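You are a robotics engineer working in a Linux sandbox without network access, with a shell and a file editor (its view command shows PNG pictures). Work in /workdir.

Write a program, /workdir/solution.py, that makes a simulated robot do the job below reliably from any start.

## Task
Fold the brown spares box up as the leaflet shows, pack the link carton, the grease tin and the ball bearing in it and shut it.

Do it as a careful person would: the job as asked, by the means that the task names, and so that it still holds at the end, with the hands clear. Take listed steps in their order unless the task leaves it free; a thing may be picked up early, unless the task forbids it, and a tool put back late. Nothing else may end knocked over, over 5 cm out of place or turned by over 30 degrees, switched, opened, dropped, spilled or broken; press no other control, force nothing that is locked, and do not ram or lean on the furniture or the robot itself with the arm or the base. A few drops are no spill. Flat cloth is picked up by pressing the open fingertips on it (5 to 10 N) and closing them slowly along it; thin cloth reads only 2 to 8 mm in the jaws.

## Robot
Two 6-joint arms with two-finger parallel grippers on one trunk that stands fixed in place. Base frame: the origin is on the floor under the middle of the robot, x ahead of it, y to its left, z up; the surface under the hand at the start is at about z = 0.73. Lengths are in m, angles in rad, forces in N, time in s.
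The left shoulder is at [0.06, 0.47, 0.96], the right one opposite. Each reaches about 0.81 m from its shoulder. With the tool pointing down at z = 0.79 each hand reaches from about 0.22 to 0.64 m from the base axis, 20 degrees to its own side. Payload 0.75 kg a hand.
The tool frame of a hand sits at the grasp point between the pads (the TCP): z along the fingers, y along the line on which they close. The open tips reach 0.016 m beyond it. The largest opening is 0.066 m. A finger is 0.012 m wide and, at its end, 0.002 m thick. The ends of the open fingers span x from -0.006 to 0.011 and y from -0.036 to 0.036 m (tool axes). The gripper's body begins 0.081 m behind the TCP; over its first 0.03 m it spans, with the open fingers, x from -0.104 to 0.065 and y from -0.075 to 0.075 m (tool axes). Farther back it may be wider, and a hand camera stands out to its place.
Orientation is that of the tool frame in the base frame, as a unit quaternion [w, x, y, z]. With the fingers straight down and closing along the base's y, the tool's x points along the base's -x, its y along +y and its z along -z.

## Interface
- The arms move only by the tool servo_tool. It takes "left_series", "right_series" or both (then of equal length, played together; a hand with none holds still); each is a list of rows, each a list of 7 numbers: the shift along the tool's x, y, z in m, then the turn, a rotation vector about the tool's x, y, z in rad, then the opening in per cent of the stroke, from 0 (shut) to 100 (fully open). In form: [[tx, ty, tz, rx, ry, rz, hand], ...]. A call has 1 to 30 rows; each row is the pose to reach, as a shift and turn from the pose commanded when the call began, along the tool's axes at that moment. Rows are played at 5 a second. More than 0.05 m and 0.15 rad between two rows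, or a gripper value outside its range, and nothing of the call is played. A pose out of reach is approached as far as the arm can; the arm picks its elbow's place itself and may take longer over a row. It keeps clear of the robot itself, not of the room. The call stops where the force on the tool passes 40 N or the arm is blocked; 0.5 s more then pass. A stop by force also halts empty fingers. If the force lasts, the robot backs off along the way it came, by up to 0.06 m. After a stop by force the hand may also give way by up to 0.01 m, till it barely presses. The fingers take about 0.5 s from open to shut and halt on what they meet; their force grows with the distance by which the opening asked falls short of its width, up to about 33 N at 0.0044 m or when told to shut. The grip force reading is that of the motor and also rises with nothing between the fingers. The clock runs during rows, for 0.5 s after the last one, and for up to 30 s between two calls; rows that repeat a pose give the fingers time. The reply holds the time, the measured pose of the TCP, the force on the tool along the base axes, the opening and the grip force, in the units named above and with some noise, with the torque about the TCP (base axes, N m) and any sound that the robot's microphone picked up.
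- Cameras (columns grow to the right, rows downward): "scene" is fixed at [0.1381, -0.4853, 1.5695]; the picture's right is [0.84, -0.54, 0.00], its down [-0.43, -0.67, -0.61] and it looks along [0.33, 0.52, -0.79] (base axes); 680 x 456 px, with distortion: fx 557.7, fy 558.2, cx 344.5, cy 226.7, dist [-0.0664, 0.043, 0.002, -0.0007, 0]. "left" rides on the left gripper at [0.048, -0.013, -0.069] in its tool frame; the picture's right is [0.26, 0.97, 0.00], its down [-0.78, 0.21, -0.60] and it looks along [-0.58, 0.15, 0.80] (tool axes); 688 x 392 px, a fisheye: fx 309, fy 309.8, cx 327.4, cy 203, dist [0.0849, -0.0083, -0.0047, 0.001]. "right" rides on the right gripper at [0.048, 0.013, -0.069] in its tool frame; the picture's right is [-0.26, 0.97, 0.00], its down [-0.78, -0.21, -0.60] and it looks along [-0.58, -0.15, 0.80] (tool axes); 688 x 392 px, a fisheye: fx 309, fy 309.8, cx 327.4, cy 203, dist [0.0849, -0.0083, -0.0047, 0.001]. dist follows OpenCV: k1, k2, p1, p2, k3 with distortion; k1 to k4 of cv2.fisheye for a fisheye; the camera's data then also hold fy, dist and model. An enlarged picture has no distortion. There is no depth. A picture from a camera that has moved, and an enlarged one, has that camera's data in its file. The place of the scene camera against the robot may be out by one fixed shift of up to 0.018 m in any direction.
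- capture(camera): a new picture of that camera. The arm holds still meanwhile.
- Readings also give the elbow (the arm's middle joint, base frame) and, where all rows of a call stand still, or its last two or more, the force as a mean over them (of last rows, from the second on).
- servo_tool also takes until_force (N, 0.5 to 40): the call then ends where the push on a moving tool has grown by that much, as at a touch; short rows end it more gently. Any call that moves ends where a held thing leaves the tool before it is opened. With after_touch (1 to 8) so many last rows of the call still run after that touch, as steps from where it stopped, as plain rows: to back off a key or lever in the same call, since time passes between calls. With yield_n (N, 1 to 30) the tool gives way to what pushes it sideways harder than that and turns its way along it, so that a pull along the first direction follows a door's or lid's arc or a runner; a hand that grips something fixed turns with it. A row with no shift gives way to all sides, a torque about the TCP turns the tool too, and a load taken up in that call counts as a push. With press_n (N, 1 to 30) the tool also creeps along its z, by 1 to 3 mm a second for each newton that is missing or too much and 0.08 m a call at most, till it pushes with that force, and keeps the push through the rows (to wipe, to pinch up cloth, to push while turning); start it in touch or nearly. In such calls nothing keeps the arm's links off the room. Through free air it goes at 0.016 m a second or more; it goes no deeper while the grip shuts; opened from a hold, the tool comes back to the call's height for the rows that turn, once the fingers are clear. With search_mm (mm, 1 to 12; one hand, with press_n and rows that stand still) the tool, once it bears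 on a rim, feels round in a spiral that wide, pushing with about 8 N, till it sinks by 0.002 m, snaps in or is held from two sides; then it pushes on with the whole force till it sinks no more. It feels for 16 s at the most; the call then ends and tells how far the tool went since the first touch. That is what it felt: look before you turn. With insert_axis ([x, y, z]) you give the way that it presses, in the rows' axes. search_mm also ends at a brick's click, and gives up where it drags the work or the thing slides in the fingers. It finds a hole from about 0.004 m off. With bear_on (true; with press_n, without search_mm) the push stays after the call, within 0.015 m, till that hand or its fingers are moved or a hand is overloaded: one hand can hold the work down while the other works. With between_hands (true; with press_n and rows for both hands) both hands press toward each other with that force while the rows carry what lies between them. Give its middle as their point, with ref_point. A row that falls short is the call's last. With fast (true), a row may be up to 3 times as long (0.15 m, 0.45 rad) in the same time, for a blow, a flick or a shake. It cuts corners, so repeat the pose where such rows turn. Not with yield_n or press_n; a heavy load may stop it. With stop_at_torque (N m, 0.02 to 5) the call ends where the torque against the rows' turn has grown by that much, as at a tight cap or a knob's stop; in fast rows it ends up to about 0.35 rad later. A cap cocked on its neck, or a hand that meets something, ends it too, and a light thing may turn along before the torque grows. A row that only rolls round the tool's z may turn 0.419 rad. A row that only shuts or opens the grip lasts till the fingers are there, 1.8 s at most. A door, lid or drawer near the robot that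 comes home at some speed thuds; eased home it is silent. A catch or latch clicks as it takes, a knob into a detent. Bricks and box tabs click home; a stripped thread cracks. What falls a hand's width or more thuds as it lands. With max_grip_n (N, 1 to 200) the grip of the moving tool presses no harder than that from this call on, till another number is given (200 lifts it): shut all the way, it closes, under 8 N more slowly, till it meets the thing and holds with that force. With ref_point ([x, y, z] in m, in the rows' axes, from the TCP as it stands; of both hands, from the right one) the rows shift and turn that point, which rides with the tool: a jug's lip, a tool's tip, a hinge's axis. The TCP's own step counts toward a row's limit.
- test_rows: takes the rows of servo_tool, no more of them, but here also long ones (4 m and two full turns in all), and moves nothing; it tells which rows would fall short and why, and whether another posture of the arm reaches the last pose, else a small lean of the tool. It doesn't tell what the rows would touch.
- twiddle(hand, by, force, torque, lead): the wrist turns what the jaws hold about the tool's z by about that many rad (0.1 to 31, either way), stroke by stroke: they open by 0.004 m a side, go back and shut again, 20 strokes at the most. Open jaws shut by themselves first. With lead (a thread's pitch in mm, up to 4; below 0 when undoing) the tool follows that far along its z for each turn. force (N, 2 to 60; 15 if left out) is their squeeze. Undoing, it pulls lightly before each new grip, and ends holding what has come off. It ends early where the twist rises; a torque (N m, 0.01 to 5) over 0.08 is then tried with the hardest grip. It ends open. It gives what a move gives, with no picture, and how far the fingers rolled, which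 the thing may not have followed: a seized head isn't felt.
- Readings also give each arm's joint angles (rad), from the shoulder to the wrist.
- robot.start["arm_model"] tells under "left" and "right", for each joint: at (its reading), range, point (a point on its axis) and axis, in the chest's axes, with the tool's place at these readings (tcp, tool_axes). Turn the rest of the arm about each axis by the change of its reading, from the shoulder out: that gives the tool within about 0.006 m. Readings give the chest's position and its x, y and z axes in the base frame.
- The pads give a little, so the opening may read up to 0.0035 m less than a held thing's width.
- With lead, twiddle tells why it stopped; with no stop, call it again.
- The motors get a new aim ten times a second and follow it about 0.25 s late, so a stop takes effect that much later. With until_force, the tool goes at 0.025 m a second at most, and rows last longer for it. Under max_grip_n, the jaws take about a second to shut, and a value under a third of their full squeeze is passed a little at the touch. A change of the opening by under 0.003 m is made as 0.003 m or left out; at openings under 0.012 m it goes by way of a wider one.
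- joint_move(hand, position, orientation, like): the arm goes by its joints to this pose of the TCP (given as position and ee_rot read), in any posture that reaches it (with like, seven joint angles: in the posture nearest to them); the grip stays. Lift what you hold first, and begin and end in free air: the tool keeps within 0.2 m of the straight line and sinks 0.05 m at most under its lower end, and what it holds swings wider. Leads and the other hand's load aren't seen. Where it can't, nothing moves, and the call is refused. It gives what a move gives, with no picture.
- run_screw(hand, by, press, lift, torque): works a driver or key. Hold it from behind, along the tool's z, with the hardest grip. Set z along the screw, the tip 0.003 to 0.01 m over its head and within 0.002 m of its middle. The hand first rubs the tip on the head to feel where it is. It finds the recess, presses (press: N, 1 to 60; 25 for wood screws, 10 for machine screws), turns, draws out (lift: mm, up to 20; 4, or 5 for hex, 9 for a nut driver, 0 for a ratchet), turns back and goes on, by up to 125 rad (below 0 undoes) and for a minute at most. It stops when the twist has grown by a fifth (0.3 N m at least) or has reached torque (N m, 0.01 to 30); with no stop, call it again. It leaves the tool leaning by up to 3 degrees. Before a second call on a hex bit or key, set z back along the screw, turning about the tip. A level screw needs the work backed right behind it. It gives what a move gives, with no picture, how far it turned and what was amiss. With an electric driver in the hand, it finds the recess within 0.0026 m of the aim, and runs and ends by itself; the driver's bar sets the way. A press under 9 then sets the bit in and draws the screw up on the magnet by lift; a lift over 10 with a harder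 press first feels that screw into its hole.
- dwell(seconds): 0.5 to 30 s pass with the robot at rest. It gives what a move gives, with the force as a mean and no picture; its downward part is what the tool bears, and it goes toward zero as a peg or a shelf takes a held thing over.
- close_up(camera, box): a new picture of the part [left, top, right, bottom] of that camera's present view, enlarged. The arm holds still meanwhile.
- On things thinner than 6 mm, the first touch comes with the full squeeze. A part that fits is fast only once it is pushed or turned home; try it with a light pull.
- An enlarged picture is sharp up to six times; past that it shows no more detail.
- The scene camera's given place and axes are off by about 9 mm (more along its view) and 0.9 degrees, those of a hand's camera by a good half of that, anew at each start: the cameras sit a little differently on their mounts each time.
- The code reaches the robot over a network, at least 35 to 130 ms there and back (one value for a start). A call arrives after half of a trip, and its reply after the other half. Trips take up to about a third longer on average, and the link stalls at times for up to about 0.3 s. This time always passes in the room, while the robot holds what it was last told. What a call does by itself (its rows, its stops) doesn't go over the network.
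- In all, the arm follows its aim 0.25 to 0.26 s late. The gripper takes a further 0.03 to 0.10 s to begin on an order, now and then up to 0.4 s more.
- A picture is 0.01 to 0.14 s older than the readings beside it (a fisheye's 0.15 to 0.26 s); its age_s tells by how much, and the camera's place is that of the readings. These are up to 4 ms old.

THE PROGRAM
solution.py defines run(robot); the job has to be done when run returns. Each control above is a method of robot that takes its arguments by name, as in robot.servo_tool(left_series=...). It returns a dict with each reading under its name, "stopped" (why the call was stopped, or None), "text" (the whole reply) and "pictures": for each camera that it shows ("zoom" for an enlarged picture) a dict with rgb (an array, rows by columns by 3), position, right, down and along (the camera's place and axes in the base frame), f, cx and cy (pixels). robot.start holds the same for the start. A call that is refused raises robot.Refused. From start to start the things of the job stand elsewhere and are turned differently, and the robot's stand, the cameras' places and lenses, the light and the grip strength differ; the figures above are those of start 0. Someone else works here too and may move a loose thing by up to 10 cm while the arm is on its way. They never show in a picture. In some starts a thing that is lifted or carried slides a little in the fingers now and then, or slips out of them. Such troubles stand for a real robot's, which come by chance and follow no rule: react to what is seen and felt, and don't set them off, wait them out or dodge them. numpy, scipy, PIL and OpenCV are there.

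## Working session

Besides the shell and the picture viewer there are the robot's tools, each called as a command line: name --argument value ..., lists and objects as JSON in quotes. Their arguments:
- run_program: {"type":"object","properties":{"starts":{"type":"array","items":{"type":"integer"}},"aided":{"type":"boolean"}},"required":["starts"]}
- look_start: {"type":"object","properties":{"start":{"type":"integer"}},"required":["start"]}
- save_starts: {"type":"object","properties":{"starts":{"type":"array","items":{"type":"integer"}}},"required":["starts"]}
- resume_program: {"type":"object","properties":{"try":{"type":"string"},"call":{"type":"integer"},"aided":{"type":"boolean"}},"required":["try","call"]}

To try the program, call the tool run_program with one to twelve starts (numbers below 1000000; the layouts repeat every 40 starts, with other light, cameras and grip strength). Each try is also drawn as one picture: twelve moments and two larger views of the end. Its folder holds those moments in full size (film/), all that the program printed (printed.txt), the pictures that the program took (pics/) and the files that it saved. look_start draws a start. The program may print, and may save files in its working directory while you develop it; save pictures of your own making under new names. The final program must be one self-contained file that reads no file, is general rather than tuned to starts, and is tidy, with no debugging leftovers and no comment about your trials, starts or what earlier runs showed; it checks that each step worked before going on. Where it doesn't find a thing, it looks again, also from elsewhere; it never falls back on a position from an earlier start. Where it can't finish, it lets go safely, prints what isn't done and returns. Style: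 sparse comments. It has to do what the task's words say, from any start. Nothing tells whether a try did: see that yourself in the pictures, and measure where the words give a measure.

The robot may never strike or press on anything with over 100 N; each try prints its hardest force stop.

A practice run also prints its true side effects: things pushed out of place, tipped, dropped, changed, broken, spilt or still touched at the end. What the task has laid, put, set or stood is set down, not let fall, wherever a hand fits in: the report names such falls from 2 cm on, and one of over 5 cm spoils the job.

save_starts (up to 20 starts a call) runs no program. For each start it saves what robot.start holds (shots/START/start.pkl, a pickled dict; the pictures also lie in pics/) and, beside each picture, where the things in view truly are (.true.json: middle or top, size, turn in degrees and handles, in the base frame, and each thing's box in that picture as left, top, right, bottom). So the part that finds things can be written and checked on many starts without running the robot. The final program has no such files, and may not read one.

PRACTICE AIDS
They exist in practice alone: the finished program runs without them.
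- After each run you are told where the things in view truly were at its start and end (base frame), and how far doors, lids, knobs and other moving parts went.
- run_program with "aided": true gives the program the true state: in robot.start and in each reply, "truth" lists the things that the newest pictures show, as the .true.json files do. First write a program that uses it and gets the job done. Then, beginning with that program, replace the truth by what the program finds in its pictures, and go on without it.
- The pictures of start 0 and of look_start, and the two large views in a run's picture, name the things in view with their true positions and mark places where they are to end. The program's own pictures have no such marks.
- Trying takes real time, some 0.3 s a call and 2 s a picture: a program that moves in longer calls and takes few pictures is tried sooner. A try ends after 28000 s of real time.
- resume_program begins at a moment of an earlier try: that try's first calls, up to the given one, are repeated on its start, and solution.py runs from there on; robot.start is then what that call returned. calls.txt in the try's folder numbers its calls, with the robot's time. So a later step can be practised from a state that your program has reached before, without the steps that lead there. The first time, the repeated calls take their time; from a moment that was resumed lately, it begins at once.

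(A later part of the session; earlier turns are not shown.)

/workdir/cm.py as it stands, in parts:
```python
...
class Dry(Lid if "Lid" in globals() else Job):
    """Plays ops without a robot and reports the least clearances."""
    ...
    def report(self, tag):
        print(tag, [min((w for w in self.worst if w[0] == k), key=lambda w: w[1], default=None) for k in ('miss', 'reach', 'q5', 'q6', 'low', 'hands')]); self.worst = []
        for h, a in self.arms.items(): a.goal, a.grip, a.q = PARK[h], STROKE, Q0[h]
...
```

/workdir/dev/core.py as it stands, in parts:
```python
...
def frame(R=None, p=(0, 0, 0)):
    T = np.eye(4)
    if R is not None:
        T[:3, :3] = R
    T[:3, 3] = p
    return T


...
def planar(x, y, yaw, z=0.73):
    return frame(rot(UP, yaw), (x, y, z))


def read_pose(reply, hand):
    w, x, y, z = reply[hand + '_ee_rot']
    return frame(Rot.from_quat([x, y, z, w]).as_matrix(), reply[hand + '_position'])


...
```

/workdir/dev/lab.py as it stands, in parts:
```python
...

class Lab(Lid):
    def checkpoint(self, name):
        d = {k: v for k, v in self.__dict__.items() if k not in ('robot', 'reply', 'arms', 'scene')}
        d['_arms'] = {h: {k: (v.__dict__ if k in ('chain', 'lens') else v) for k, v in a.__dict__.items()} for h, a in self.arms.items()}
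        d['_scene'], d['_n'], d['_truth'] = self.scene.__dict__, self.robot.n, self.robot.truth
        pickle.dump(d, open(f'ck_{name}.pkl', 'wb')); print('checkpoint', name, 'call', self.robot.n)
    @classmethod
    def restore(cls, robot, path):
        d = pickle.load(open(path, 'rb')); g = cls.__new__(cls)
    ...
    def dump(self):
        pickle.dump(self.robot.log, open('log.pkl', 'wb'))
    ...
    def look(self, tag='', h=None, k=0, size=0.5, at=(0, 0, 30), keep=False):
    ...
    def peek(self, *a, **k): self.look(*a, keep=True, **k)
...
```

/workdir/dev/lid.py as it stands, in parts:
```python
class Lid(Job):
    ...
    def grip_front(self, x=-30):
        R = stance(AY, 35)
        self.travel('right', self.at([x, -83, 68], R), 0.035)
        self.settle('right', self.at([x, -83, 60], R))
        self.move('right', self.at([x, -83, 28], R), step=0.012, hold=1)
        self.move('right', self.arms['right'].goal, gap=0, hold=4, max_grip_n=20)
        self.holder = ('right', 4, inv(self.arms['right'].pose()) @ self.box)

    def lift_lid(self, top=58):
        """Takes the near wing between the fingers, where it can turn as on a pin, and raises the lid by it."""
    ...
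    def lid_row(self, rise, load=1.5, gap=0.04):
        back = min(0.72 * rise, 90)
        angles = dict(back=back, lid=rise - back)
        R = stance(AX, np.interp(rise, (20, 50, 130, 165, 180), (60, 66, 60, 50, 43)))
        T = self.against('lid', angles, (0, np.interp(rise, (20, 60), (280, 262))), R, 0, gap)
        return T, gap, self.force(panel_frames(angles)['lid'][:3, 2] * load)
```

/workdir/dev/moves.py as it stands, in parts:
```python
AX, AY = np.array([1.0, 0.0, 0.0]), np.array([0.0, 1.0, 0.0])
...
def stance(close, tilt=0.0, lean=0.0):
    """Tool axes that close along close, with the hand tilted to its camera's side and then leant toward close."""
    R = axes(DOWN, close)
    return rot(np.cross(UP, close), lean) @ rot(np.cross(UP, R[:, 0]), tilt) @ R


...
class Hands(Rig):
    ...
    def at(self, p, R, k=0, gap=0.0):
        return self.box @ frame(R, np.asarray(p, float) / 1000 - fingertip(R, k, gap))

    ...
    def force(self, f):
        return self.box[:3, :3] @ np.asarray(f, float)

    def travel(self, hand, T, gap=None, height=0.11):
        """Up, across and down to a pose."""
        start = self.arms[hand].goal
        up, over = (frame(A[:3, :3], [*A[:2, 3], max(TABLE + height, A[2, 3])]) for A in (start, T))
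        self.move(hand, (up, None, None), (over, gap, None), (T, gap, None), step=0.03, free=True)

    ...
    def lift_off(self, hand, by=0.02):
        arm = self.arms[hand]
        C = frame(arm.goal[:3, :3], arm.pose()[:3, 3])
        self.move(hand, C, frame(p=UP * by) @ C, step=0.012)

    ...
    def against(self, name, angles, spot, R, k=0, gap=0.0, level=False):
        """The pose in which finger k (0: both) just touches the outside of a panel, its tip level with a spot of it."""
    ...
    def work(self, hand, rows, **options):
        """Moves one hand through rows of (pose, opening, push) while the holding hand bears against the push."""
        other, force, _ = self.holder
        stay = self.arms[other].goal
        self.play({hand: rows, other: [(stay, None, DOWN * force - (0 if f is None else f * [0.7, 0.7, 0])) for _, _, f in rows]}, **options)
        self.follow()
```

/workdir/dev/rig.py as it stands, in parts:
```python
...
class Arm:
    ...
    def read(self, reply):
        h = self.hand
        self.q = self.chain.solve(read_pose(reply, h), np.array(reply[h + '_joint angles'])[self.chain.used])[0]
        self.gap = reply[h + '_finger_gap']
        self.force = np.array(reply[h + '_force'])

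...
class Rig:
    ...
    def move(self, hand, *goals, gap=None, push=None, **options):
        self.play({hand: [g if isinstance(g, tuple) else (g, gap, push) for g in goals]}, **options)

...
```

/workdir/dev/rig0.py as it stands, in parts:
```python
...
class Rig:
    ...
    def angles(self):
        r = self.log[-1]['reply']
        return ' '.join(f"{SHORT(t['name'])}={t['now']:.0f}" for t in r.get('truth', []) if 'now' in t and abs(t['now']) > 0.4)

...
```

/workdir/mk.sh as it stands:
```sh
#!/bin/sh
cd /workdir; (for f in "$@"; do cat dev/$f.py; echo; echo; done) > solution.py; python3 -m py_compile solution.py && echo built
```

View /workdir/pics/m.png

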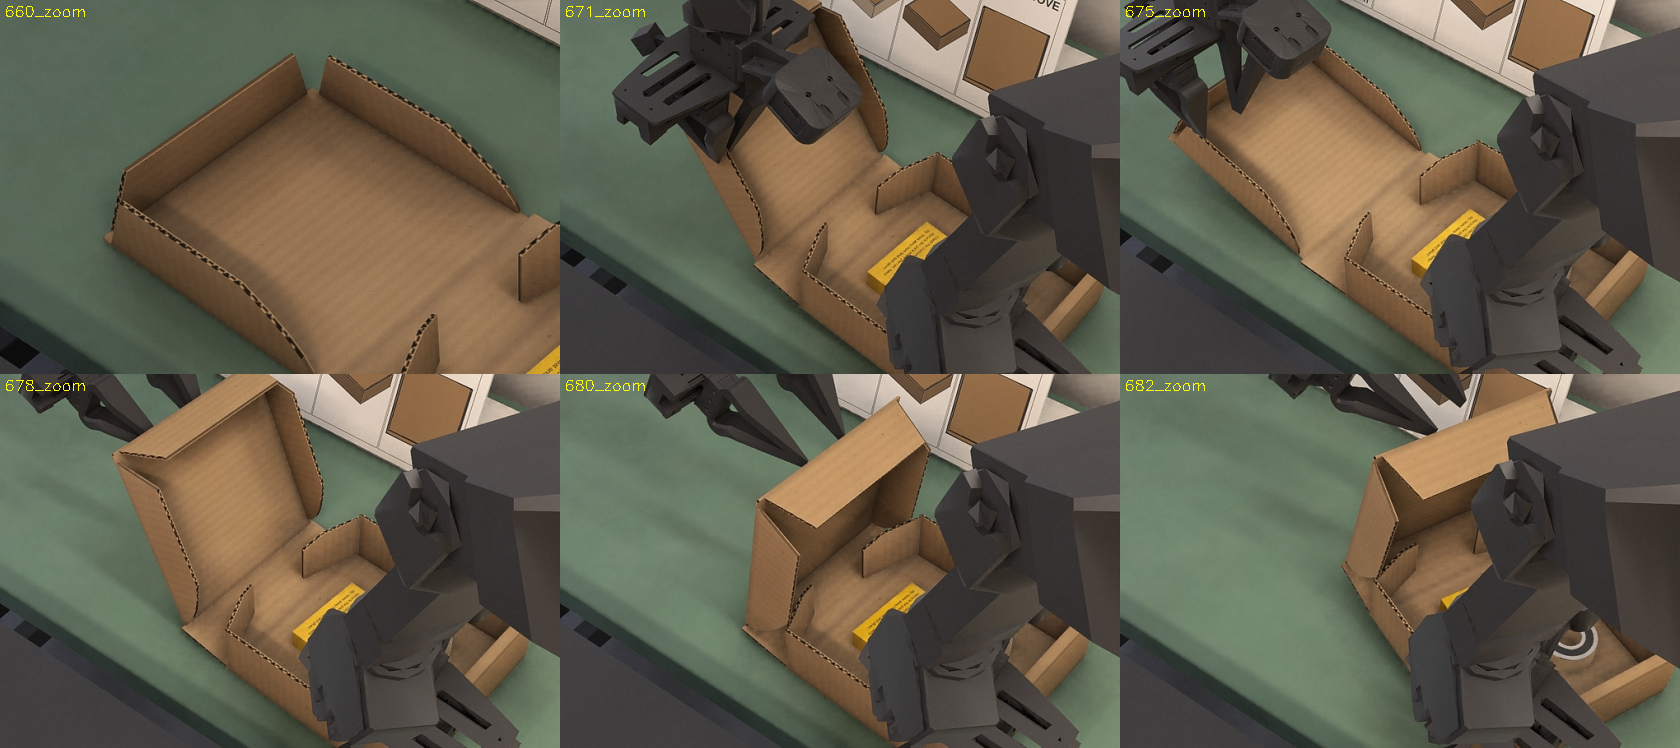

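```bash
cd /workdir
cat >> dev/lid.py <<'EOF'

    def pinch_ear(self, name):
        """One finger takes the ear round till it can be squeezed flat against its side."""
        s, R = (1 if name[-1] == '+' else -1), stance(AX, 25)

        def row(a):
            gap = (9 + 46 * np.sin(np.radians(a))) / 1000
            return self.against(name, {**self.angles, name: a}, (s * 100, 128), R, -s, gap, level=True), gap, None

        first = row(self.angles[name] - 12)
        self.travel('left', first[0], first[1])
        self.work('left', [row(a) for a in (85, 105, 125, 145)], step=0.012)
        self.work('left', [(self.at([s * 78, 41, 20], R), 0.0, None)], step=0.008, hold=8, max_grip_n=10)
        self.peek('pinched', 'left', 0, 0.3, (0, 80, 30))
        self.work('left', [row(a) for a in (145, 120, 100, 80)], step=0.014, max_grip_n=200)
EOF
cat > dev/e17.py <<'EOF'
def run(robot):
    g = Lab.restore(robot, '/workdir/runs/055_start12/ck_flap.pkl'); g.mute = ('side', 'fear', 'top', 'inne', 'fron')
    see = lambda t, **k: g.look(t, size=0.45, at=(0, 100, 50), **k)
    g.angles.update({'flap': 92, 'back': 0, 'lid': 0})
    g.grip_front(); g.trace = 'l'
    for n in ('bear-', 'bear+'):
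        g.pinch_ear(n); g.look(n, size=0.3, at=(0, 80, 30), keep=True)
    g.checkpoint('ears'); g.trace = ''
    g.lift_lid(); see('released', keep=True)
    rise = g.angles['back'] + g.angles['lid']
    first = g.lid_row(max(rise, 16), 0)
    g.travel('left', frame(p=g.force([0, 0.035, 0])) @ first[0], 0.04)
    g.checkpoint('scoop'); g.trace = 'l'
    g.work('left', [first] + [g.lid_row(r) for r in (28, 38, 50, 60)], step=0.015, hold=1); see('60', keep=True)
    if g.angles['back'] < 10: return
    g.work('left', [g.lid_row(r) for r in (75, 90)], step=0.015, hold=1); see('90', keep=True)
    g.work('left', [g.lid_row(r) for r in (105, 122)], step=0.015, hold=1); see('122', keep=True)
    g.move('right', g.arms['right'].goal, gap=0.03, hold=1, max_grip_n=200)
    g.move('right', g.arms['right'].goal @ frame(p=[0, 0, -0.045]))
    g.move('right', frame(p=[0, -0.1, 0]) @ g.arms['right'].goal)
    g.checkpoint('over')
    for r in (138, 152, 162, 168, 174, 180):
        g.move('left', g.lid_row(r), step=0.01, hold=1); g.look(str(r), size=0.3, at=(0, 0, 60), keep=True)
    g.move('left', g.lid_row(180, 8), step=0.01, hold=2); g.look('pressed', size=0.3, at=(0, 0, 60), keep=True)
    g.lift_off('left', 0.07); g.look('end', size=0.3, at=(0, 0, 60), keep=True)
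EOF
./mk.sh core model vision kin rig calib moves pack job lid lab e17
```

```text
built
```

resume_program --try "055_start12" --call 584 --aided true

```text
start 12: the program crashed; ended at 965 s after 13 calls; force stops 0; side effects: spares box front is still touched; spares box inner is still touched; picture: runs/057_start12/film.png
truly, at the start (base frame, m): brown spares box middle [0.421, 0.032, 0.731], turned -1.0 degrees; link carton middle [0.562, -0.223, 0.739], turned -148.0 degrees; brown spares box inside top [0.421, 0.034, 0.733], turned -1.0 degrees; grease tin middle [0.316, -0.218, 0.739], turned 109.0 degrees; ball bearing middle [0.461, -0.201, 0.739], turned -28.0 degrees; brown spares box left side middle [0.314, 0.034, 0.731], turned to 0.0 degrees (shut 90.0, open 0.0); brown spares box left back ear middle [0.316, 0.145, 0.731], turned to 0.0 degrees (shut 90.0, open 0.0); brown spares box back wall middle [0.423, 0.144, 0.731], turned to -0.0 degrees (shut 90.0, open 0.0); wheel fork middle [0.404, -0.439, 0.751], turned -88.0 degrees; brown spares box left front ear middle [0.312, -0.078, 0.731], turned to -0.0 degrees (shut 90.0, open 0.0); brown spares box left lid wing middle [0.329, 0.255, 0.731], turned to 0.0 degrees (shut 90.0, open 0.0); brown spares box inner wall middle [0.417, -0.136, 0.731], turned to 0.0 degrees (shut 90.0, open 0.0); brown spares box front wall middle [0.418, -0.08, 0.731], turned to -0.0 degrees (shut 90.0, open 0.0); brown spares box lid middle [0.425, 0.25, 0.731], turned to 0.0 degrees (shut 90.0, open 0.0); wheel fork middle [0.274, -0.437, 0.751], turned -92.0 degrees; wheel fork middle [0.404, -0.509, 0.751], turned -93.0 degrees
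truly, at the end (base frame, m): brown spares box middle [0.369, -0.126, 0.731], turned -4.0 degrees; link carton middle [0.373, -0.096, 0.742], turned -176.0 degrees; brown spares box inside top [0.369, -0.124, 0.733], turned -4.0 degrees; grease tin middle [0.336, -0.145, 0.742], turned 104.0 degrees; ball bearing middle [0.405, -0.147, 0.742], turned -32.0 degrees; brown spares box left front ear middle [0.311, -0.206, 0.756], turned to 89.6 degrees (shut 90.0, open 0.0); brown spares box right back ear middle [0.43, -0.038, 0.756], turned to 72.1 degrees (shut 90.0, open 0.0); brown spares box wall top middle [0.363, -0.209, 0.782], turned to 88.6 degrees (shut 90.0, open 0.0); brown spares box inner wall middle [0.364, -0.206, 0.757], turned to 91.9 degrees (shut 90.0, open 0.0); brown spares box front wall middle [0.363, -0.213, 0.757], turned to 89.7 degrees (shut 90.0, open 0.0); brown spares box back wall middle [0.377, -0.015, 0.731], turned to -0.0 degrees (shut 90.0, open 0.0); brown spares box left side middle [0.288, -0.121, 0.757], turned to 90.1 degrees (shut 90.0, open 0.0); brown spares box right lid wing middle [0.459, 0.09, 0.751], turned to 97.7 degrees (shut 90.0, open 0.0); brown spares box lid middle [0.384, 0.092, 0.731], turned to 0.0 degrees (shut 90.0, open 0.0); brown spares box right side middle [0.45, -0.132, 0.757], turned to 90.0 degrees (shut 90.0, open 0.0); brown spares box left back ear middle [0.321, -0.04, 0.756], turned to 91.3 degrees (shut 90.0, open 0.0)
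truly, parts that move: brown spares box left side turns from 90 (shut) to 0 (open) degrees: 0 at the start, 0 to 90.1 on the way, 90.1 at the end; brown spares box left back ear turns from 90 (shut) to 0 (open) degrees: 0 at the start, 0 to 172 on the way, 91.3 at the end; brown spares box back wall turns from 90 (shut) to 0 (open) degrees: -0 at the start, -0 to -0 on the way, -0 at the end; brown spares box left front ear turns from 90 (shut) to 0 (open) degrees: -0 at the start, -0 to 89.6 on the way, 89.6 at the end; brown spares box left lid wing turns from 90 (shut) to 0 (open) degrees: 0 at the start, 0 to 89.8 on the way, 89.8 at the end; brown spares box inner wall turns from 90 (shut) to 0 (open) degrees: 0 at the start, 0 to 91.9 on the way, 91.9 at the end; brown spares box front wall turns from 90 (shut) to 0 (open) degrees: -0 at the start, -0 to 89.7 on the way, 89.7 at the end; brown spares box lid turns from 90 (shut) to 0 (open) degrees: 0 at the start, 0 to 0 on the way, 0 at the end
   592l -87.7,54.3,11.6 / -52.2,54.3,11.3 g35.5/1 F-1,5,1 d1,5,-7 r0.4,0.8,-0.2
   593l -81.6,43.1,17.1 / -73.4,43.1,17.1 g8.2/19 F-2,4,3 d1,2,-3 r0.1,0.5,-0.2
pinched tip [-77.4  43.1  17.1] F [-2.3  4.   2.8] gap 8 | bear+=72 bear-=172 wing+=98 wing-=90 ??? | off [0. 0.] 0 
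   595l -99.6,99.1,4.0 / -45.7,99.0,3.2 g54.0/0 F2,-4,-2 d-7,2,-14 r0.8,1.2,-0.3
bear-  | bear+=72 bear-=91 wing+=98 wing-=90 ??? | off [ 0. -0.] 0 
   597l 42.0,118.2,7.7 / 90.1,118.3,6.8 g48.1/0 F-3,4,2 d-5,5,-11 r0.9,0.9,-0.5
Traceback (most recent call last):
  File "solution.py", line 1154, in run
    g.pinch_ear(n); g.look(n, size=0.3, at=(0, 80, 30), keep=True)
    ~~~~~~~~~~~^^^
  File "solution.py", line 1061, in pinch_ear
    self.work('left', [row(a) for a in (85, 105, 125, 145)], step=0.012)
    ~~~~~~~~~^^^^^^^^^^^^^^^^^^^^^^^^^^^^^^^^^^^^^^^^^^^^^^^^^^^^^^^^^^^
  File "solution.py", line 845, in work
    self.play({hand: rows, other: [(stay, None, DOWN * force - (0 if f is None else f * [0.7, 0.7, 0])) for _, _, f in rows]}, **options)
    ~~~~~~~~~^^^^^^^^^^^^^^^^^^^^^^^^^^^^^^^^^^^^^^^^^^^^^^^^^^^^^^^^^^^^^^^^^^^^^^^^^^^^^^^^^^^^^^^^^^^^^^^^^^^^^^^^^^^^^^^^^^^^^^^^^^^^
  File "solution.py", line 1136, in play
    try: super().play(paths, **kw)
         ~~~~~~~~~~~~^^^^^^^^^^^^^
  File "solution.py", line 534, in play
    orders = {h: self.arms[h].orders(r)[:30] for h, r in rows.items()}
                 ~~~~~~~~~~~~~~~~~~~^^^
  File "solution.py", line 484, in orders
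    raise Trouble(f'the {self.hand} hand cannot reach {T[:3, 3].round(3)}')
<run_path>.Trouble: the left hand cannot reach [ 0.446 -0.064  0.766]
```

```bash
cd /workdir && sed -i 's/def pinch_ear(self, name):/def pinch_ear(self, name, tilt=25):/; s/s, R = (1 if name\[-1\] == .+. else -1), stance(AX, 25)/s, R = (1 if name[-1] == "+" else -1), stance(AX, tilt)/' dev/lid.py && sed -i 's/g.pinch_ear(n); /g.pinch_ear(n, 25 if n == "bear-" else 40); /; s/^    g.grip_front(); g.trace = .l./    g.grip_front()/' dev/e17.py && python3 - <<'EOF'
import re
s=open('/workdir/dev/lab.py').read()
s=s.replace("class Lab(Lid):","def guarded(f):\n    def run(robot):\n        try: f(robot)\n        except Trouble as e: print('TROUBLE', e)\n    return run\n\nclass Lab(Lid):")
open('/workdir/dev/lab.py','w').write(s)
s=open('/workdir/dev/e17.py').read()
s="@guarded\n"+s.replace("g.checkpoint('over')","g.checkpoint('over'); g.dump()")
open('/workdir/dev/e17.py','w').write(s)
EOF
./mk.sh core model vision kin rig calib moves pack job lid lab e17
```

```text
built
```

resume_program --try "055_start12" --call 584 --aided true

```text
start 12: the program ran to its end; ended at 968 s after 14 calls; force stops 0; side effects: spares box front is still touched; spares box inner is still touched; spares box right back ear is still touched; picture: runs/058_start12/film.png
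truly, at the start (base frame, m): brown spares box middle [0.421, 0.032, 0.731], turned -1.0 degrees; link carton middle [0.562, -0.223, 0.739], turned -148.0 degrees; brown spares box inside top [0.421, 0.034, 0.733], turned -1.0 degrees; grease tin middle [0.316, -0.218, 0.739], turned 109.0 degrees; ball bearing middle [0.461, -0.201, 0.739], turned -28.0 degrees; brown spares box left side middle [0.314, 0.034, 0.731], turned to 0.0 degrees (shut 90.0, open 0.0); brown spares box left back ear middle [0.316, 0.145, 0.731], turned to 0.0 degrees (shut 90.0, open 0.0); brown spares box back wall middle [0.423, 0.144, 0.731], turned to -0.0 degrees (shut 90.0, open 0.0); wheel fork middle [0.404, -0.439, 0.751], turned -88.0 degrees; brown spares box left front ear middle [0.312, -0.078, 0.731], turned to -0.0 degrees (shut 90.0, open 0.0); brown spares box left lid wing middle [0.329, 0.255, 0.731], turned to 0.0 degrees (shut 90.0, open 0.0); brown spares box inner wall middle [0.417, -0.136, 0.731], turned to 0.0 degrees (shut 90.0, open 0.0); brown spares box front wall middle [0.418, -0.08, 0.731], turned to -0.0 degrees (shut 90.0, open 0.0); brown spares box lid middle [0.425, 0.25, 0.731], turned to 0.0 degrees (shut 90.0, open 0.0); wheel fork middle [0.274, -0.437, 0.751], turned -92.0 degrees; wheel fork middle [0.404, -0.509, 0.751], turned -93.0 degrees
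truly, at the end (base frame, m): brown spares box middle [0.369, -0.126, 0.731], turned -4.0 degrees; link carton middle [0.374, -0.102, 0.742], turned 174.0 degrees; brown spares box inside top [0.369, -0.124, 0.733], turned -4.0 degrees; grease tin middle [0.335, -0.145, 0.742], turned 104.0 degrees; ball bearing middle [0.405, -0.15, 0.742], turned -32.0 degrees; brown spares box right back ear middle [0.436, -0.068, 0.756], turned to 139.4 degrees (shut 90.0, open 0.0); brown spares box left front ear middle [0.311, -0.205, 0.757], turned to 89.6 degrees (shut 90.0, open 0.0); brown spares box wall top middle [0.363, -0.209, 0.782], turned to 88.9 degrees (shut 90.0, open 0.0); brown spares box inner wall middle [0.364, -0.206, 0.757], turned to 91.7 degrees (shut 90.0, open 0.0); brown spares box front wall middle [0.363, -0.212, 0.757], turned to 89.6 degrees (shut 90.0, open 0.0); brown spares box right side middle [0.45, -0.131, 0.757], turned to 90.0 degrees (shut 90.0, open 0.0); brown spares box back wall middle [0.376, -0.014, 0.731], turned to -0.0 degrees (shut 90.0, open 0.0); brown spares box left side middle [0.288, -0.12, 0.757], turned to 90.0 degrees (shut 90.0, open 0.0); brown spares box left back ear middle [0.321, -0.039, 0.757], turned to 90.9 degrees (shut 90.0, open 0.0); brown spares box right lid wing middle [0.458, 0.09, 0.751], turned to 97.7 degrees (shut 90.0, open 0.0); brown spares box lid middle [0.384, 0.092, 0.731], turned to -0.0 degrees (shut 90.0, open 0.0)
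truly, parts that move: brown spares box left side turns from 90 (shut) to 0 (open) degrees: 0 at the start, 0 to 90.1 on the way, 90 at the end; brown spares box left back ear turns from 90 (shut) to 0 (open) degrees: 0 at the start, 0 to 172 on the way, 90.9 at the end; brown spares box back wall turns from 90 (shut) to 0 (open) degrees: -0 at the start, -0 to -0 on the way, -0 at the end; brown spares box left front ear turns from 90 (shut) to 0 (open) degrees: -0 at the start, -0 to 89.6 on the way, 89.6 at the end; brown spares box left lid wing turns from 90 (shut) to 0 (open) degrees: 0 at the start, 0 to 89.8 on the way, 89.8 at the end; brown spares box inner wall turns from 90 (shut) to 0 (open) degrees: 0 at the start, 0 to 91.7 on the way, 91.7 at the end; brown spares box front wall turns from 90 (shut) to 0 (open) degrees: -0 at the start, -0 to 89.6 on the way, 89.6 at the end; brown spares box lid turns from 90 (shut) to 0 (open) degrees: 0 at the start, 0 to 0 on the way, -0 at the end
   592l -87.7,53.9,11.7 / -52.6,54.0,11.4 g35.1/1 F-1,5,1 d0,5,-6 r0.4,0.7,-0.4
   593l -81.5,43.4,16.5 / -73.3,43.4,16.5 g8.2/18 F-1,5,3 d1,2,-3 r0.1,0.5,-0.2
pinched tip [-77.4  43.4  16.5] F [-1.1  4.6  2.8] gap 8 | bear+=72 bear-=172 wing+=98 wing-=90 ??? | off [0. 0.] 0 
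   595l -100.0,98.5,4.0 / -45.8,98.5,3.2 g54.2/0 F3,-3,-2 d-7,1,-14 r0.7,1.1,-0.4
bear-  | bear+=72 bear-=91 wing+=98 wing-=90 ??? | off [0. 0.] 0 
   598l 50.6,52.9,8.4 / 86.1,52.7,8.1 g35.5/0 F-5,5,1 d-2,4,-9 r0.5,0.4,-0.1
   598l 50.8,52.8,8.4 / 86.3,52.7,8.1 g35.5/0 F-5,5,1 d-2,4,-9 r0.5,0.4,-0.1
TROUBLE the left hand cannot reach [ 0.458 -0.083  0.767]
```

```bash
cd /workdir && ./mk.sh core model vision kin rig calib moves pack job lid && cat > t3.py <<'EOF'
from cm import *
A={'side+':90,'side-':90,'bear+':72,'bear-':66,'fear+':90,'fear-':90,'inner':90,'top':90,'front':90,'wing+':90,'wing-':90,'flap':90}
B=planar(0.378,-0.126,-4)
for t in (40,46,50):
  d=Dry(B,A)
  d.grip_front()
  d.pinch_ear('bear+',t); d.report(t)
EOF
python3 t3.py; sed -i 's/else 40)/else 48)/' dev/e17.py; ./mk.sh core model vision kin rig calib moves pack job lid lab e17
```

```text
built
40 [('miss', -0.018, 'left'), ('reach', -0.59, 'left'), ('q5', 0.56, 'right'), ('q6', -2.27, 'right'), ('low', 39, 'cam', 'left'), ('hands', 105, 'bar', 'bar', array([-30., -83.,  28.]))]
46 [('miss', -0.0, 'right'), ('reach', -0.581, 'left'), ('q5', 0.56, 'right'), ('q6', -2.27, 'right'), ('low', 29, 'cam', 'left'), ('hands', 114, 'bar', 'bar', array([-30., -83.,  28.]))]
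50 [('miss', -0.0, 'right'), ('reach', -0.575, 'left'), ('q5', 0.56, 'right'), ('q6', -2.27, 'right'), ('low', 22, 'cam', 'left'), ('hands', 119, 'bar', 'bar', array([-30., -83.,  28.]))]
built
```

resume_program --try "055_start12" --call 584 --aided true

```text
start 12: the program ran to its end; ended at 1011 s after 51 calls; force stops 0; side effects: spares box lid is still touched; picture: runs/059_start12/film.png
truly, at the start (base frame, m): brown spares box middle [0.421, 0.032, 0.731], turned -1.0 degrees; link carton middle [0.562, -0.223, 0.739], turned -148.0 degrees; brown spares box inside top [0.421, 0.034, 0.733], turned -1.0 degrees; grease tin middle [0.316, -0.218, 0.739], turned 109.0 degrees; ball bearing middle [0.461, -0.201, 0.739], turned -28.0 degrees; brown spares box left side middle [0.314, 0.034, 0.731], turned to 0.0 degrees (shut 90.0, open 0.0); brown spares box left back ear middle [0.316, 0.145, 0.731], turned to 0.0 degrees (shut 90.0, open 0.0); brown spares box back wall middle [0.423, 0.144, 0.731], turned to -0.0 degrees (shut 90.0, open 0.0); wheel fork middle [0.404, -0.439, 0.751], turned -88.0 degrees; brown spares box left front ear middle [0.312, -0.078, 0.731], turned to -0.0 degrees (shut 90.0, open 0.0); brown spares box left lid wing middle [0.329, 0.255, 0.731], turned to 0.0 degrees (shut 90.0, open 0.0); brown spares box inner wall middle [0.417, -0.136, 0.731], turned to 0.0 degrees (shut 90.0, open 0.0); brown spares box front wall middle [0.418, -0.08, 0.731], turned to -0.0 degrees (shut 90.0, open 0.0); brown spares box lid middle [0.425, 0.25, 0.731], turned to 0.0 degrees (shut 90.0, open 0.0); wheel fork middle [0.274, -0.437, 0.751], turned -92.0 degrees; wheel fork middle [0.404, -0.509, 0.751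], turned -93.0 degrees
truly, at the end (base frame, m): brown spares box middle [0.381, -0.204, 0.731], turned -3.0 degrees; link carton middle [0.387, -0.177, 0.742], turned 174.0 degrees; brown spares box lid middle [0.381, -0.199, 0.781], turned to 89.4 degrees (shut 90.0, open 0.0); brown spares box back wall middle [0.385, -0.118, 0.757], turned to 90.6 degrees (shut 90.0, open 0.0); brown spares box left front ear middle [0.324, -0.285, 0.757], turned to 89.6 degrees (shut 90.0, open 0.0); brown spares box left back ear middle [0.331, -0.12, 0.757], turned to 94.9 degrees (shut 90.0, open 0.0); brown spares box wall top middle [0.377, -0.287, 0.782], turned to 88.0 degrees (shut 90.0, open 0.0); brown spares box right back ear middle [0.438, -0.125, 0.756], turned to 93.3 degrees (shut 90.0, open 0.0); brown spares box left side middle [0.299, -0.2, 0.757], turned to 89.1 degrees (shut 90.0, open 0.0); brown spares box left lid wing middle [0.286, -0.198, 0.787], turned to -18.0 degrees (shut 90.0, open 0.0); brown spares box front wall middle [0.377, -0.291, 0.757], turned to 89.4 degrees (shut 90.0, open 0.0); brown spares box lid flap middle [0.378, -0.278, 0.761], turned to 98.7 degrees (shut 90.0, open 0.0); brown spares box right lid wing middle [0.455, -0.206, 0.762], turned to 97.7 degrees (shut 90.0, open 0.0); brown spares box right side middle [0.463, -0.208, 0.757], turned to 90.0 degrees (shut 90.0, open 0.0); wheel fork middle [0.274, -0.437, 0.751], turned -92.0 degrees; wheel fork middle [0.404, -0.439, 0.751], turned -88.0 degrees
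truly, parts that move: brown spares box left side turns from 90 (shut) to 0 (open) degrees: 0 at the start, 0 to 90 on the way, 89.1 at the end; brown spares box left back ear turns from 90 (shut) to 0 (open) degrees: 0 at the start, 0 to 172 on the way, 94.9 at the end; brown spares box back wall turns from 90 (shut) to 0 (open) degrees: -0 at the start, -0 to 91 on the way, 90.6 at the end; brown spares box left front ear turns from 90 (shut) to 0 (open) degrees: -0 at the start, -0 to 89.6 on the way, 89.6 at the end; brown spares box left lid wing turns from 90 (shut) to 0 (open) degrees: 0 at the start, -18 to 90.1 on the way, -18 at the end; brown spares box inner wall turns from 90 (shut) to 0 (open) degrees: 0 at the start, 0 to 91.6 on the way, 91.5 at the end; brown spares box front wall turns from 90 (shut) to 0 (open) degrees: -0 at the start, -0 to 89.6 on the way, 89.4 at the end; brown spares box lid turns from 90 (shut) to 0 (open) degrees: 0 at the start, 0 to 89.4 on the way, 89.4 at the end
0,43.8,12.2 g8.4/18 F-1,3,3 d0,3,-8 r0.3,0.6,-0.5
pinched tip [78.3 43.4 12.3] F [-1.   2.9  2.6] gap 8 | bear+=172 bear-=91 wing+=98 wing-=90 ??? | off [-0.  3.] 1 
   601l 31.8,97.5,3.8 / 85.8,97.4,2.8 g54.0/0 F1,-2,0 d-6,2,-13 r0.8,0.6,-0.7
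bear+  | bear+=90 bear-=91 wing+=98 wing-=90 ??? | off [-1.  3.] 1 
checkpoint ears call 602
lifted tip [-77.4 159.6 126.5] F [-2.9  6.1  0.1] gap 2 | back=45 bear+=90 bear-=91 flap=99 lid=9 wing+=98 wing-=90 ??? | off [-1.  4.] 1 
released  | back=11 bear+=90 bear-=91 flap=99 lid=4 wing+=98 wing-=90 ??? | off [-0.  3.] 0 
checkpoint scoop call 612
   613l -21.2,189.6,127.0 / 17.0,189.3,126.5 g38.2/0 F-1,1,-2 d-2,-1,-10 r0.7,0.4,-0.6
60  | back=44 bear-=91 flap=99 lid=16 wing+=98 wing-=90 ??? | off [-1.  4.] 1 
   615l -21.6,110.5,163.4 / 16.6,110.3,163.2 g38.2/0 F-3,4,1 d-2,-1,-4 r0.4,0.4,-0.0
90  | back=73 bear-=91 flap=99 lid=16 wing+=98 wing-=90 ??? | off [-1.  4.] 1 
   617l -13.4,29.6,150.4 / 25.2,29.8,150.4 g38.6/1 F-5,14,5 d6,6,-4 r-0.2,0.3,-0.2
122  | back=90 bear+=90 bear-=91 flap=99 lid=28 wing+=98 wing-=86 ??? | off [2. 3.] -2 
checkpoint over call 621
   622l -24.0,-6.0,128.4 / 17.2,-6.1,128.2 g41.2/0 F-3,7,4 d-3,-1,-5 r0.2,0.3,-0.2
138  | back=90 bear+=90 bear-=91 flap=99 lid=41 wing+=98 wing-=70 ??? | off [  1. -25.] -6 
   624l -16.4,-23.2,116.9 / 24.8,-23.1,116.9 g41.2/0 F-4,7,10 d4,-1,7 r-0.2,-1.0,-0.1
152  | back=91 bear+=91 bear-=92 flap=99 lid=42 wing+=98 wing-=68 ??? | off [ 10. -49.] 0 
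   626l -12.5,-33.7,107.7 / 28.4,-33.2,108.2 g40.9/0 F-3,9,14 d7,-2,17 r-1.0,-1.8,0.2
162  | back=91 bear+=94 bear-=94 flap=99 lid=42 wing+=98 wing-=64 ??? | off [ 14. -65.] 1 
   628l -10.7,-38.2,102.6 / 30.2,-37.8,103.3 g40.9/0 F-4,9,17 d9,-3,24 r-1.1,-2.1,0.4
168  | back=91 bear+=97 bear-=98 flap=99 lid=43 wing+=98 wing-=61 ??? | off [ 17. -73.] 1 
   630l -11.9,-40.4,82.9 / 29.3,-39.6,83.2 g41.2/0 F-0,4,10 d8,-3,17 r-1.1,-1.7,-0.4
174  | back=91 bear+=103 bear-=103 flap=99 lid=57 wing+=98 wing-=31 ??? | off [ 17. -74.] 1 
   632l -16.0,-39.0,56.1 / 24.9,-38.5,56.3 g40.9/0 F-2,4,6 d4,-0,3 r-0.6,-0.7,-0.3
180  | back=91 bear+=99 bear-=99 flap=99 lid=86 wing+=98 wing-=-11 ??? | off [ 17. -74.] 1 
   634l -16.6,-38.4,56.0 / 24.6,-38.0,56.0 g41.2/0 F-0,3,16 d4,0,3 r-0.4,-0.4,-0.4
pressed  | back=91 bear+=93 bear-=95 flap=99 lid=89 wing+=98 wing-=-18 ??? | off [ 16. -73.] 1 
   635l -16.6,-38.4,56.0 / 24.6,-38.0,56.0 g41.2/0 F-0,3,16 d4,0,3 r-0.4,-0.4,-0.4
TROUBLE the left hand cannot reach [ 0.381 -0.159  0.803]
```

```bash
cd /workdir && python3 mont.py 059 -10: 4 480 zoom; cat > dev/e17.py <<'EOF'
def run(robot):
    for d in (0.01, 0.02, 0.04, 0.08):
        T = read_pose(robot.start if d == 0.01 else r, 'left')
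        v = T[:3, :3].T @ np.array([0, 0.6 * d, d])
        r = robot.servo_tool(left_series=[[*(v * s).tolist(), 0, 0, 0, 60] for s in (0.33, 0.66, 1)])
        z = robot.close_up(camera='scene', box=[300, 150, 600, 350])
        print(d, r['left_position'], r['left_force'], [(t['name'][17:], t['now']) for t in z['truth'] if t['name'][17:] in ('lid', 'back wall', 'lid flap')], [l for l in r['text'].split('\n') if 'heard' in l])
EOF
./mk.sh core e17; tail -4 runs/059_start12/calls.txt | cut -c1-100
```

```text
built
632 1009.0 s servo_tool
633 1009.0 s close_up
634 1010.5 s servo_tool
635 1010.6 s close_up
```

View /workdir/pics/m.png

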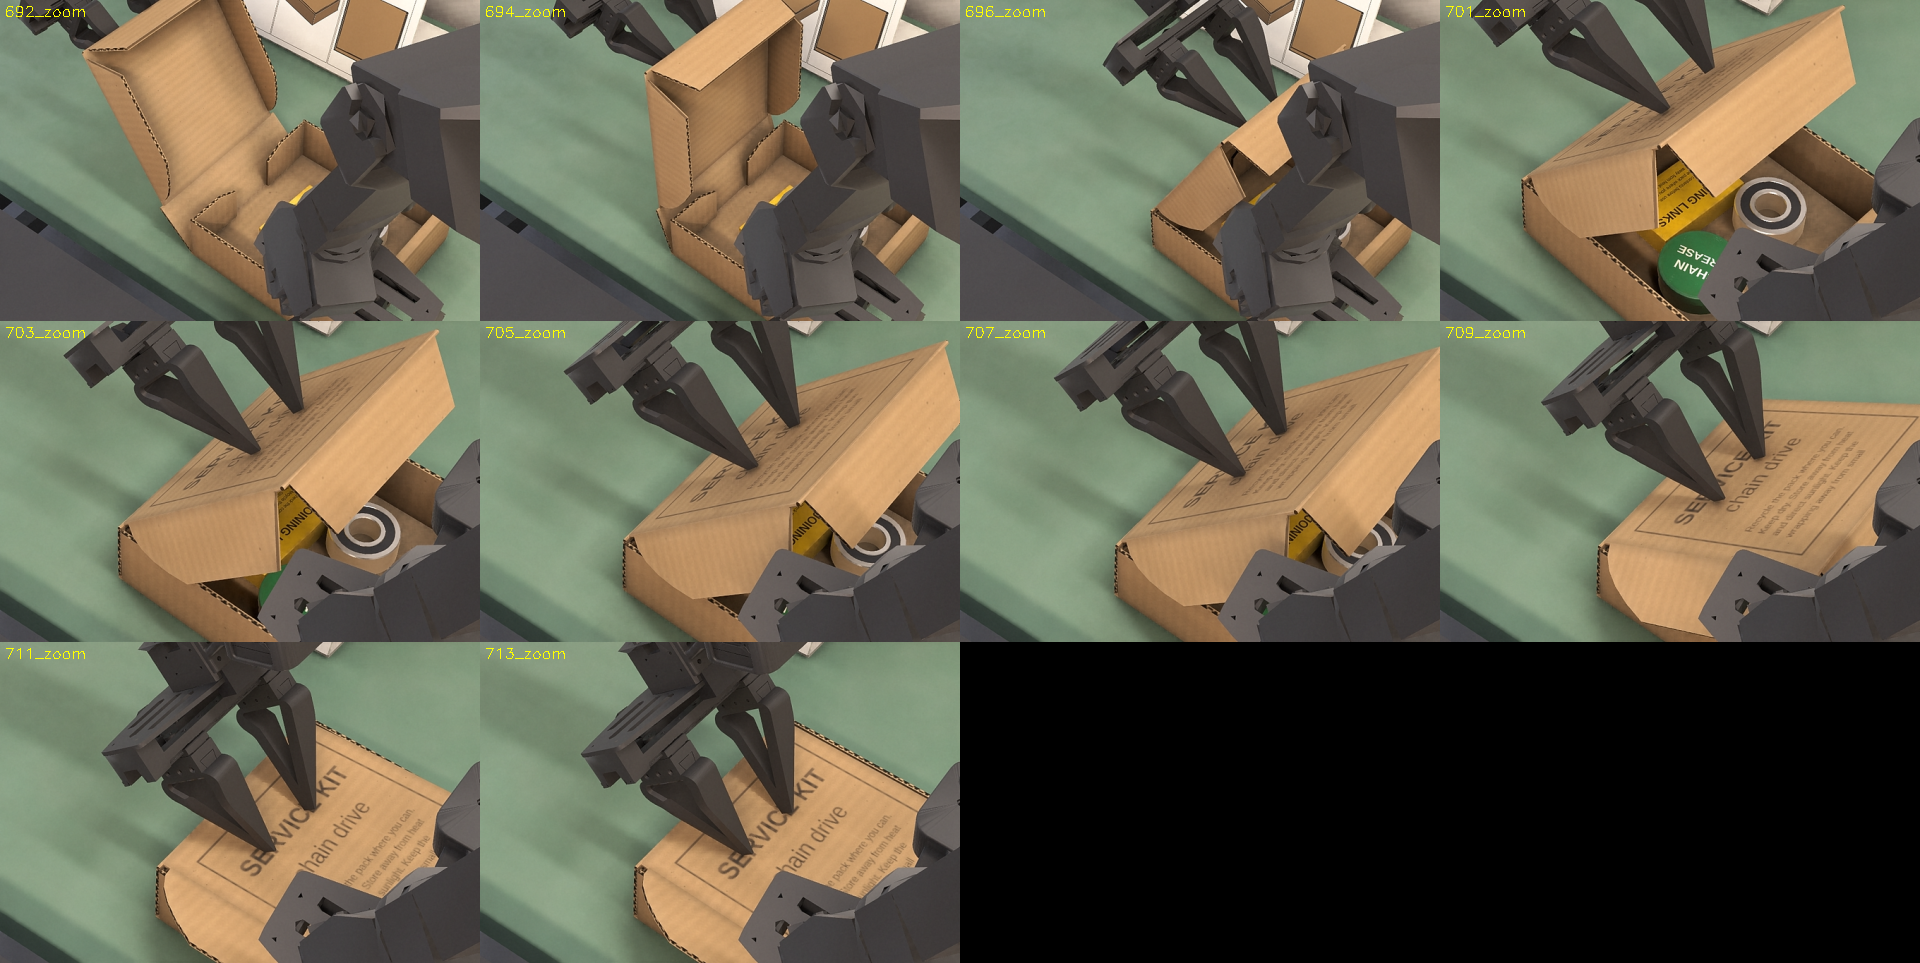

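resume_program --try "059_start12" --call 635 --aided true

```text
start 12: the program ran to its end; ended at 1015 s after 8 calls; force stops 0; side effects: none; picture: runs/060_start12/film.png
truly, at the start (base frame, m): brown spares box middle [0.421, 0.032, 0.731], turned -1.0 degrees; link carton middle [0.562, -0.223, 0.739], turned -148.0 degrees; brown spares box inside top [0.421, 0.034, 0.733], turned -1.0 degrees; grease tin middle [0.316, -0.218, 0.739], turned 109.0 degrees; ball bearing middle [0.461, -0.201, 0.739], turned -28.0 degrees; brown spares box left side middle [0.314, 0.034, 0.731], turned to 0.0 degrees (shut 90.0, open 0.0); brown spares box left back ear middle [0.316, 0.145, 0.731], turned to 0.0 degrees (shut 90.0, open 0.0); brown spares box back wall middle [0.423, 0.144, 0.731], turned to -0.0 degrees (shut 90.0, open 0.0); wheel fork middle [0.404, -0.439, 0.751], turned -88.0 degrees; brown spares box left front ear middle [0.312, -0.078, 0.731], turned to -0.0 degrees (shut 90.0, open 0.0); brown spares box left lid wing middle [0.329, 0.255, 0.731], turned to 0.0 degrees (shut 90.0, open 0.0); brown spares box inner wall middle [0.417, -0.136, 0.731], turned to 0.0 degrees (shut 90.0, open 0.0); brown spares box front wall middle [0.418, -0.08, 0.731], turned to -0.0 degrees (shut 90.0, open 0.0); brown spares box lid middle [0.425, 0.25, 0.731], turned to 0.0 degrees (shut 90.0, open 0.0); wheel fork middle [0.274, -0.437, 0.751], turned -92.0 degrees; wheel fork middle [0.404, -0.509, 0.751], turned -93.0 degrees
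truly, at the end (base frame, m): brown spares box middle [0.365, -0.175, 0.731], turned -1.0 degrees; link carton middle [0.37, -0.15, 0.742], turned 176.0 degrees; brown spares box inside top [0.365, -0.174, 0.733], turned -1.0 degrees; grease tin middle [0.334, -0.196, 0.742], turned 106.0 degrees; ball bearing middle [0.404, -0.198, 0.742], turned -26.0 degrees; brown spares box lid middle [0.367, -0.079, 0.85], turned to 53.4 degrees (shut 90.0, open 0.0); brown spares box lid flap middle [0.366, -0.119, 0.92], turned to 98.7 degrees (shut 90.0, open 0.0); brown spares box left front ear middle [0.311, -0.258, 0.757], turned to 89.6 degrees (shut 90.0, open 0.0); brown spares box wall top middle [0.363, -0.259, 0.782], turned to 88.0 degrees (shut 90.0, open 0.0); brown spares box front wall middle [0.363, -0.262, 0.757], turned to 89.4 degrees (shut 90.0, open 0.0); brown spares box inner wall middle [0.363, -0.255, 0.757], turned to 91.2 degrees (shut 90.0, open 0.0); brown spares box left lid wing middle [0.27, -0.082, 0.852], turned to 9.7 degrees (shut 90.0, open 0.0); brown spares box right lid wing middle [0.441, -0.1, 0.848], turned to 97.7 degrees (shut 90.0, open 0.0); brown spares box left side middle [0.283, -0.174, 0.757], turned to 89.2 degrees (shut 90.0, open 0.0); brown spares box back wall middle [0.367, -0.073, 0.751], turned to 51.8 degrees (shut 90.0, open 0.0); brown spares box left back ear middle [0.313, -0.092, 0.757], turned to 90.7 degrees (shut 90.0, open 0.0)
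truly, parts that move: brown spares box left side turns from 90 (shut) to 0 (open) degrees: 0 at the start, 0 to 90 on the way, 89.2 at the end; brown spares box left back ear turns from 90 (shut) to 0 (open) degrees: 0 at the start, 0 to 172 on the way, 90.7 at the end; brown spares box back wall turns from 90 (shut) to 0 (open) degrees: -0 at the start, -0 to 91 on the way, 51.8 at the end; brown spares box left front ear turns from 90 (shut) to 0 (open) degrees: -0 at the start, -0 to 89.6 on the way, 89.6 at the end; brown spares box left lid wing turns from 90 (shut) to 0 (open) degrees: 0 at the start, -19.7 to 90.1 on the way, 9.7 at the end; brown spares box inner wall turns from 90 (shut) to 0 (open) degrees: 0 at the start, 0 to 91.2 on the way, 91.2 at the end; brown spares box front wall turns from 90 (shut) to 0 (open) degrees: -0 at the start, -0 to 89.6 on the way, 89.4 at the end; brown spares box lid turns from 90 (shut) to 0 (open) degrees: 0 at the start, 0 to 92.5 on the way, 53.4 at the end
0.01 [0.3659, -0.1509, 0.7926] [4.8, -5.0, 9.2] [('lid', 91.7), ('back wall', 88.3), ('lid flap', 98.7)] []
0.02 [0.3573, -0.137, 0.7934] [5.5, -7.3, 5.0] [('lid', 92.5), ('back wall', 87.5), ('lid flap', 98.7)] []
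0.04 [0.3516, -0.108, 0.8134] [3.2, -5.9, -1.3] [('lid', 65.3), ('back wall', 83.4), ('lid flap', 98.7)] []
0.08 [0.354, -0.0599, 0.8949] [1.6, -3.6, -0.4] [('lid', 53.4), ('lid flap', 98.7), ('back wall', 51.8)] []
```

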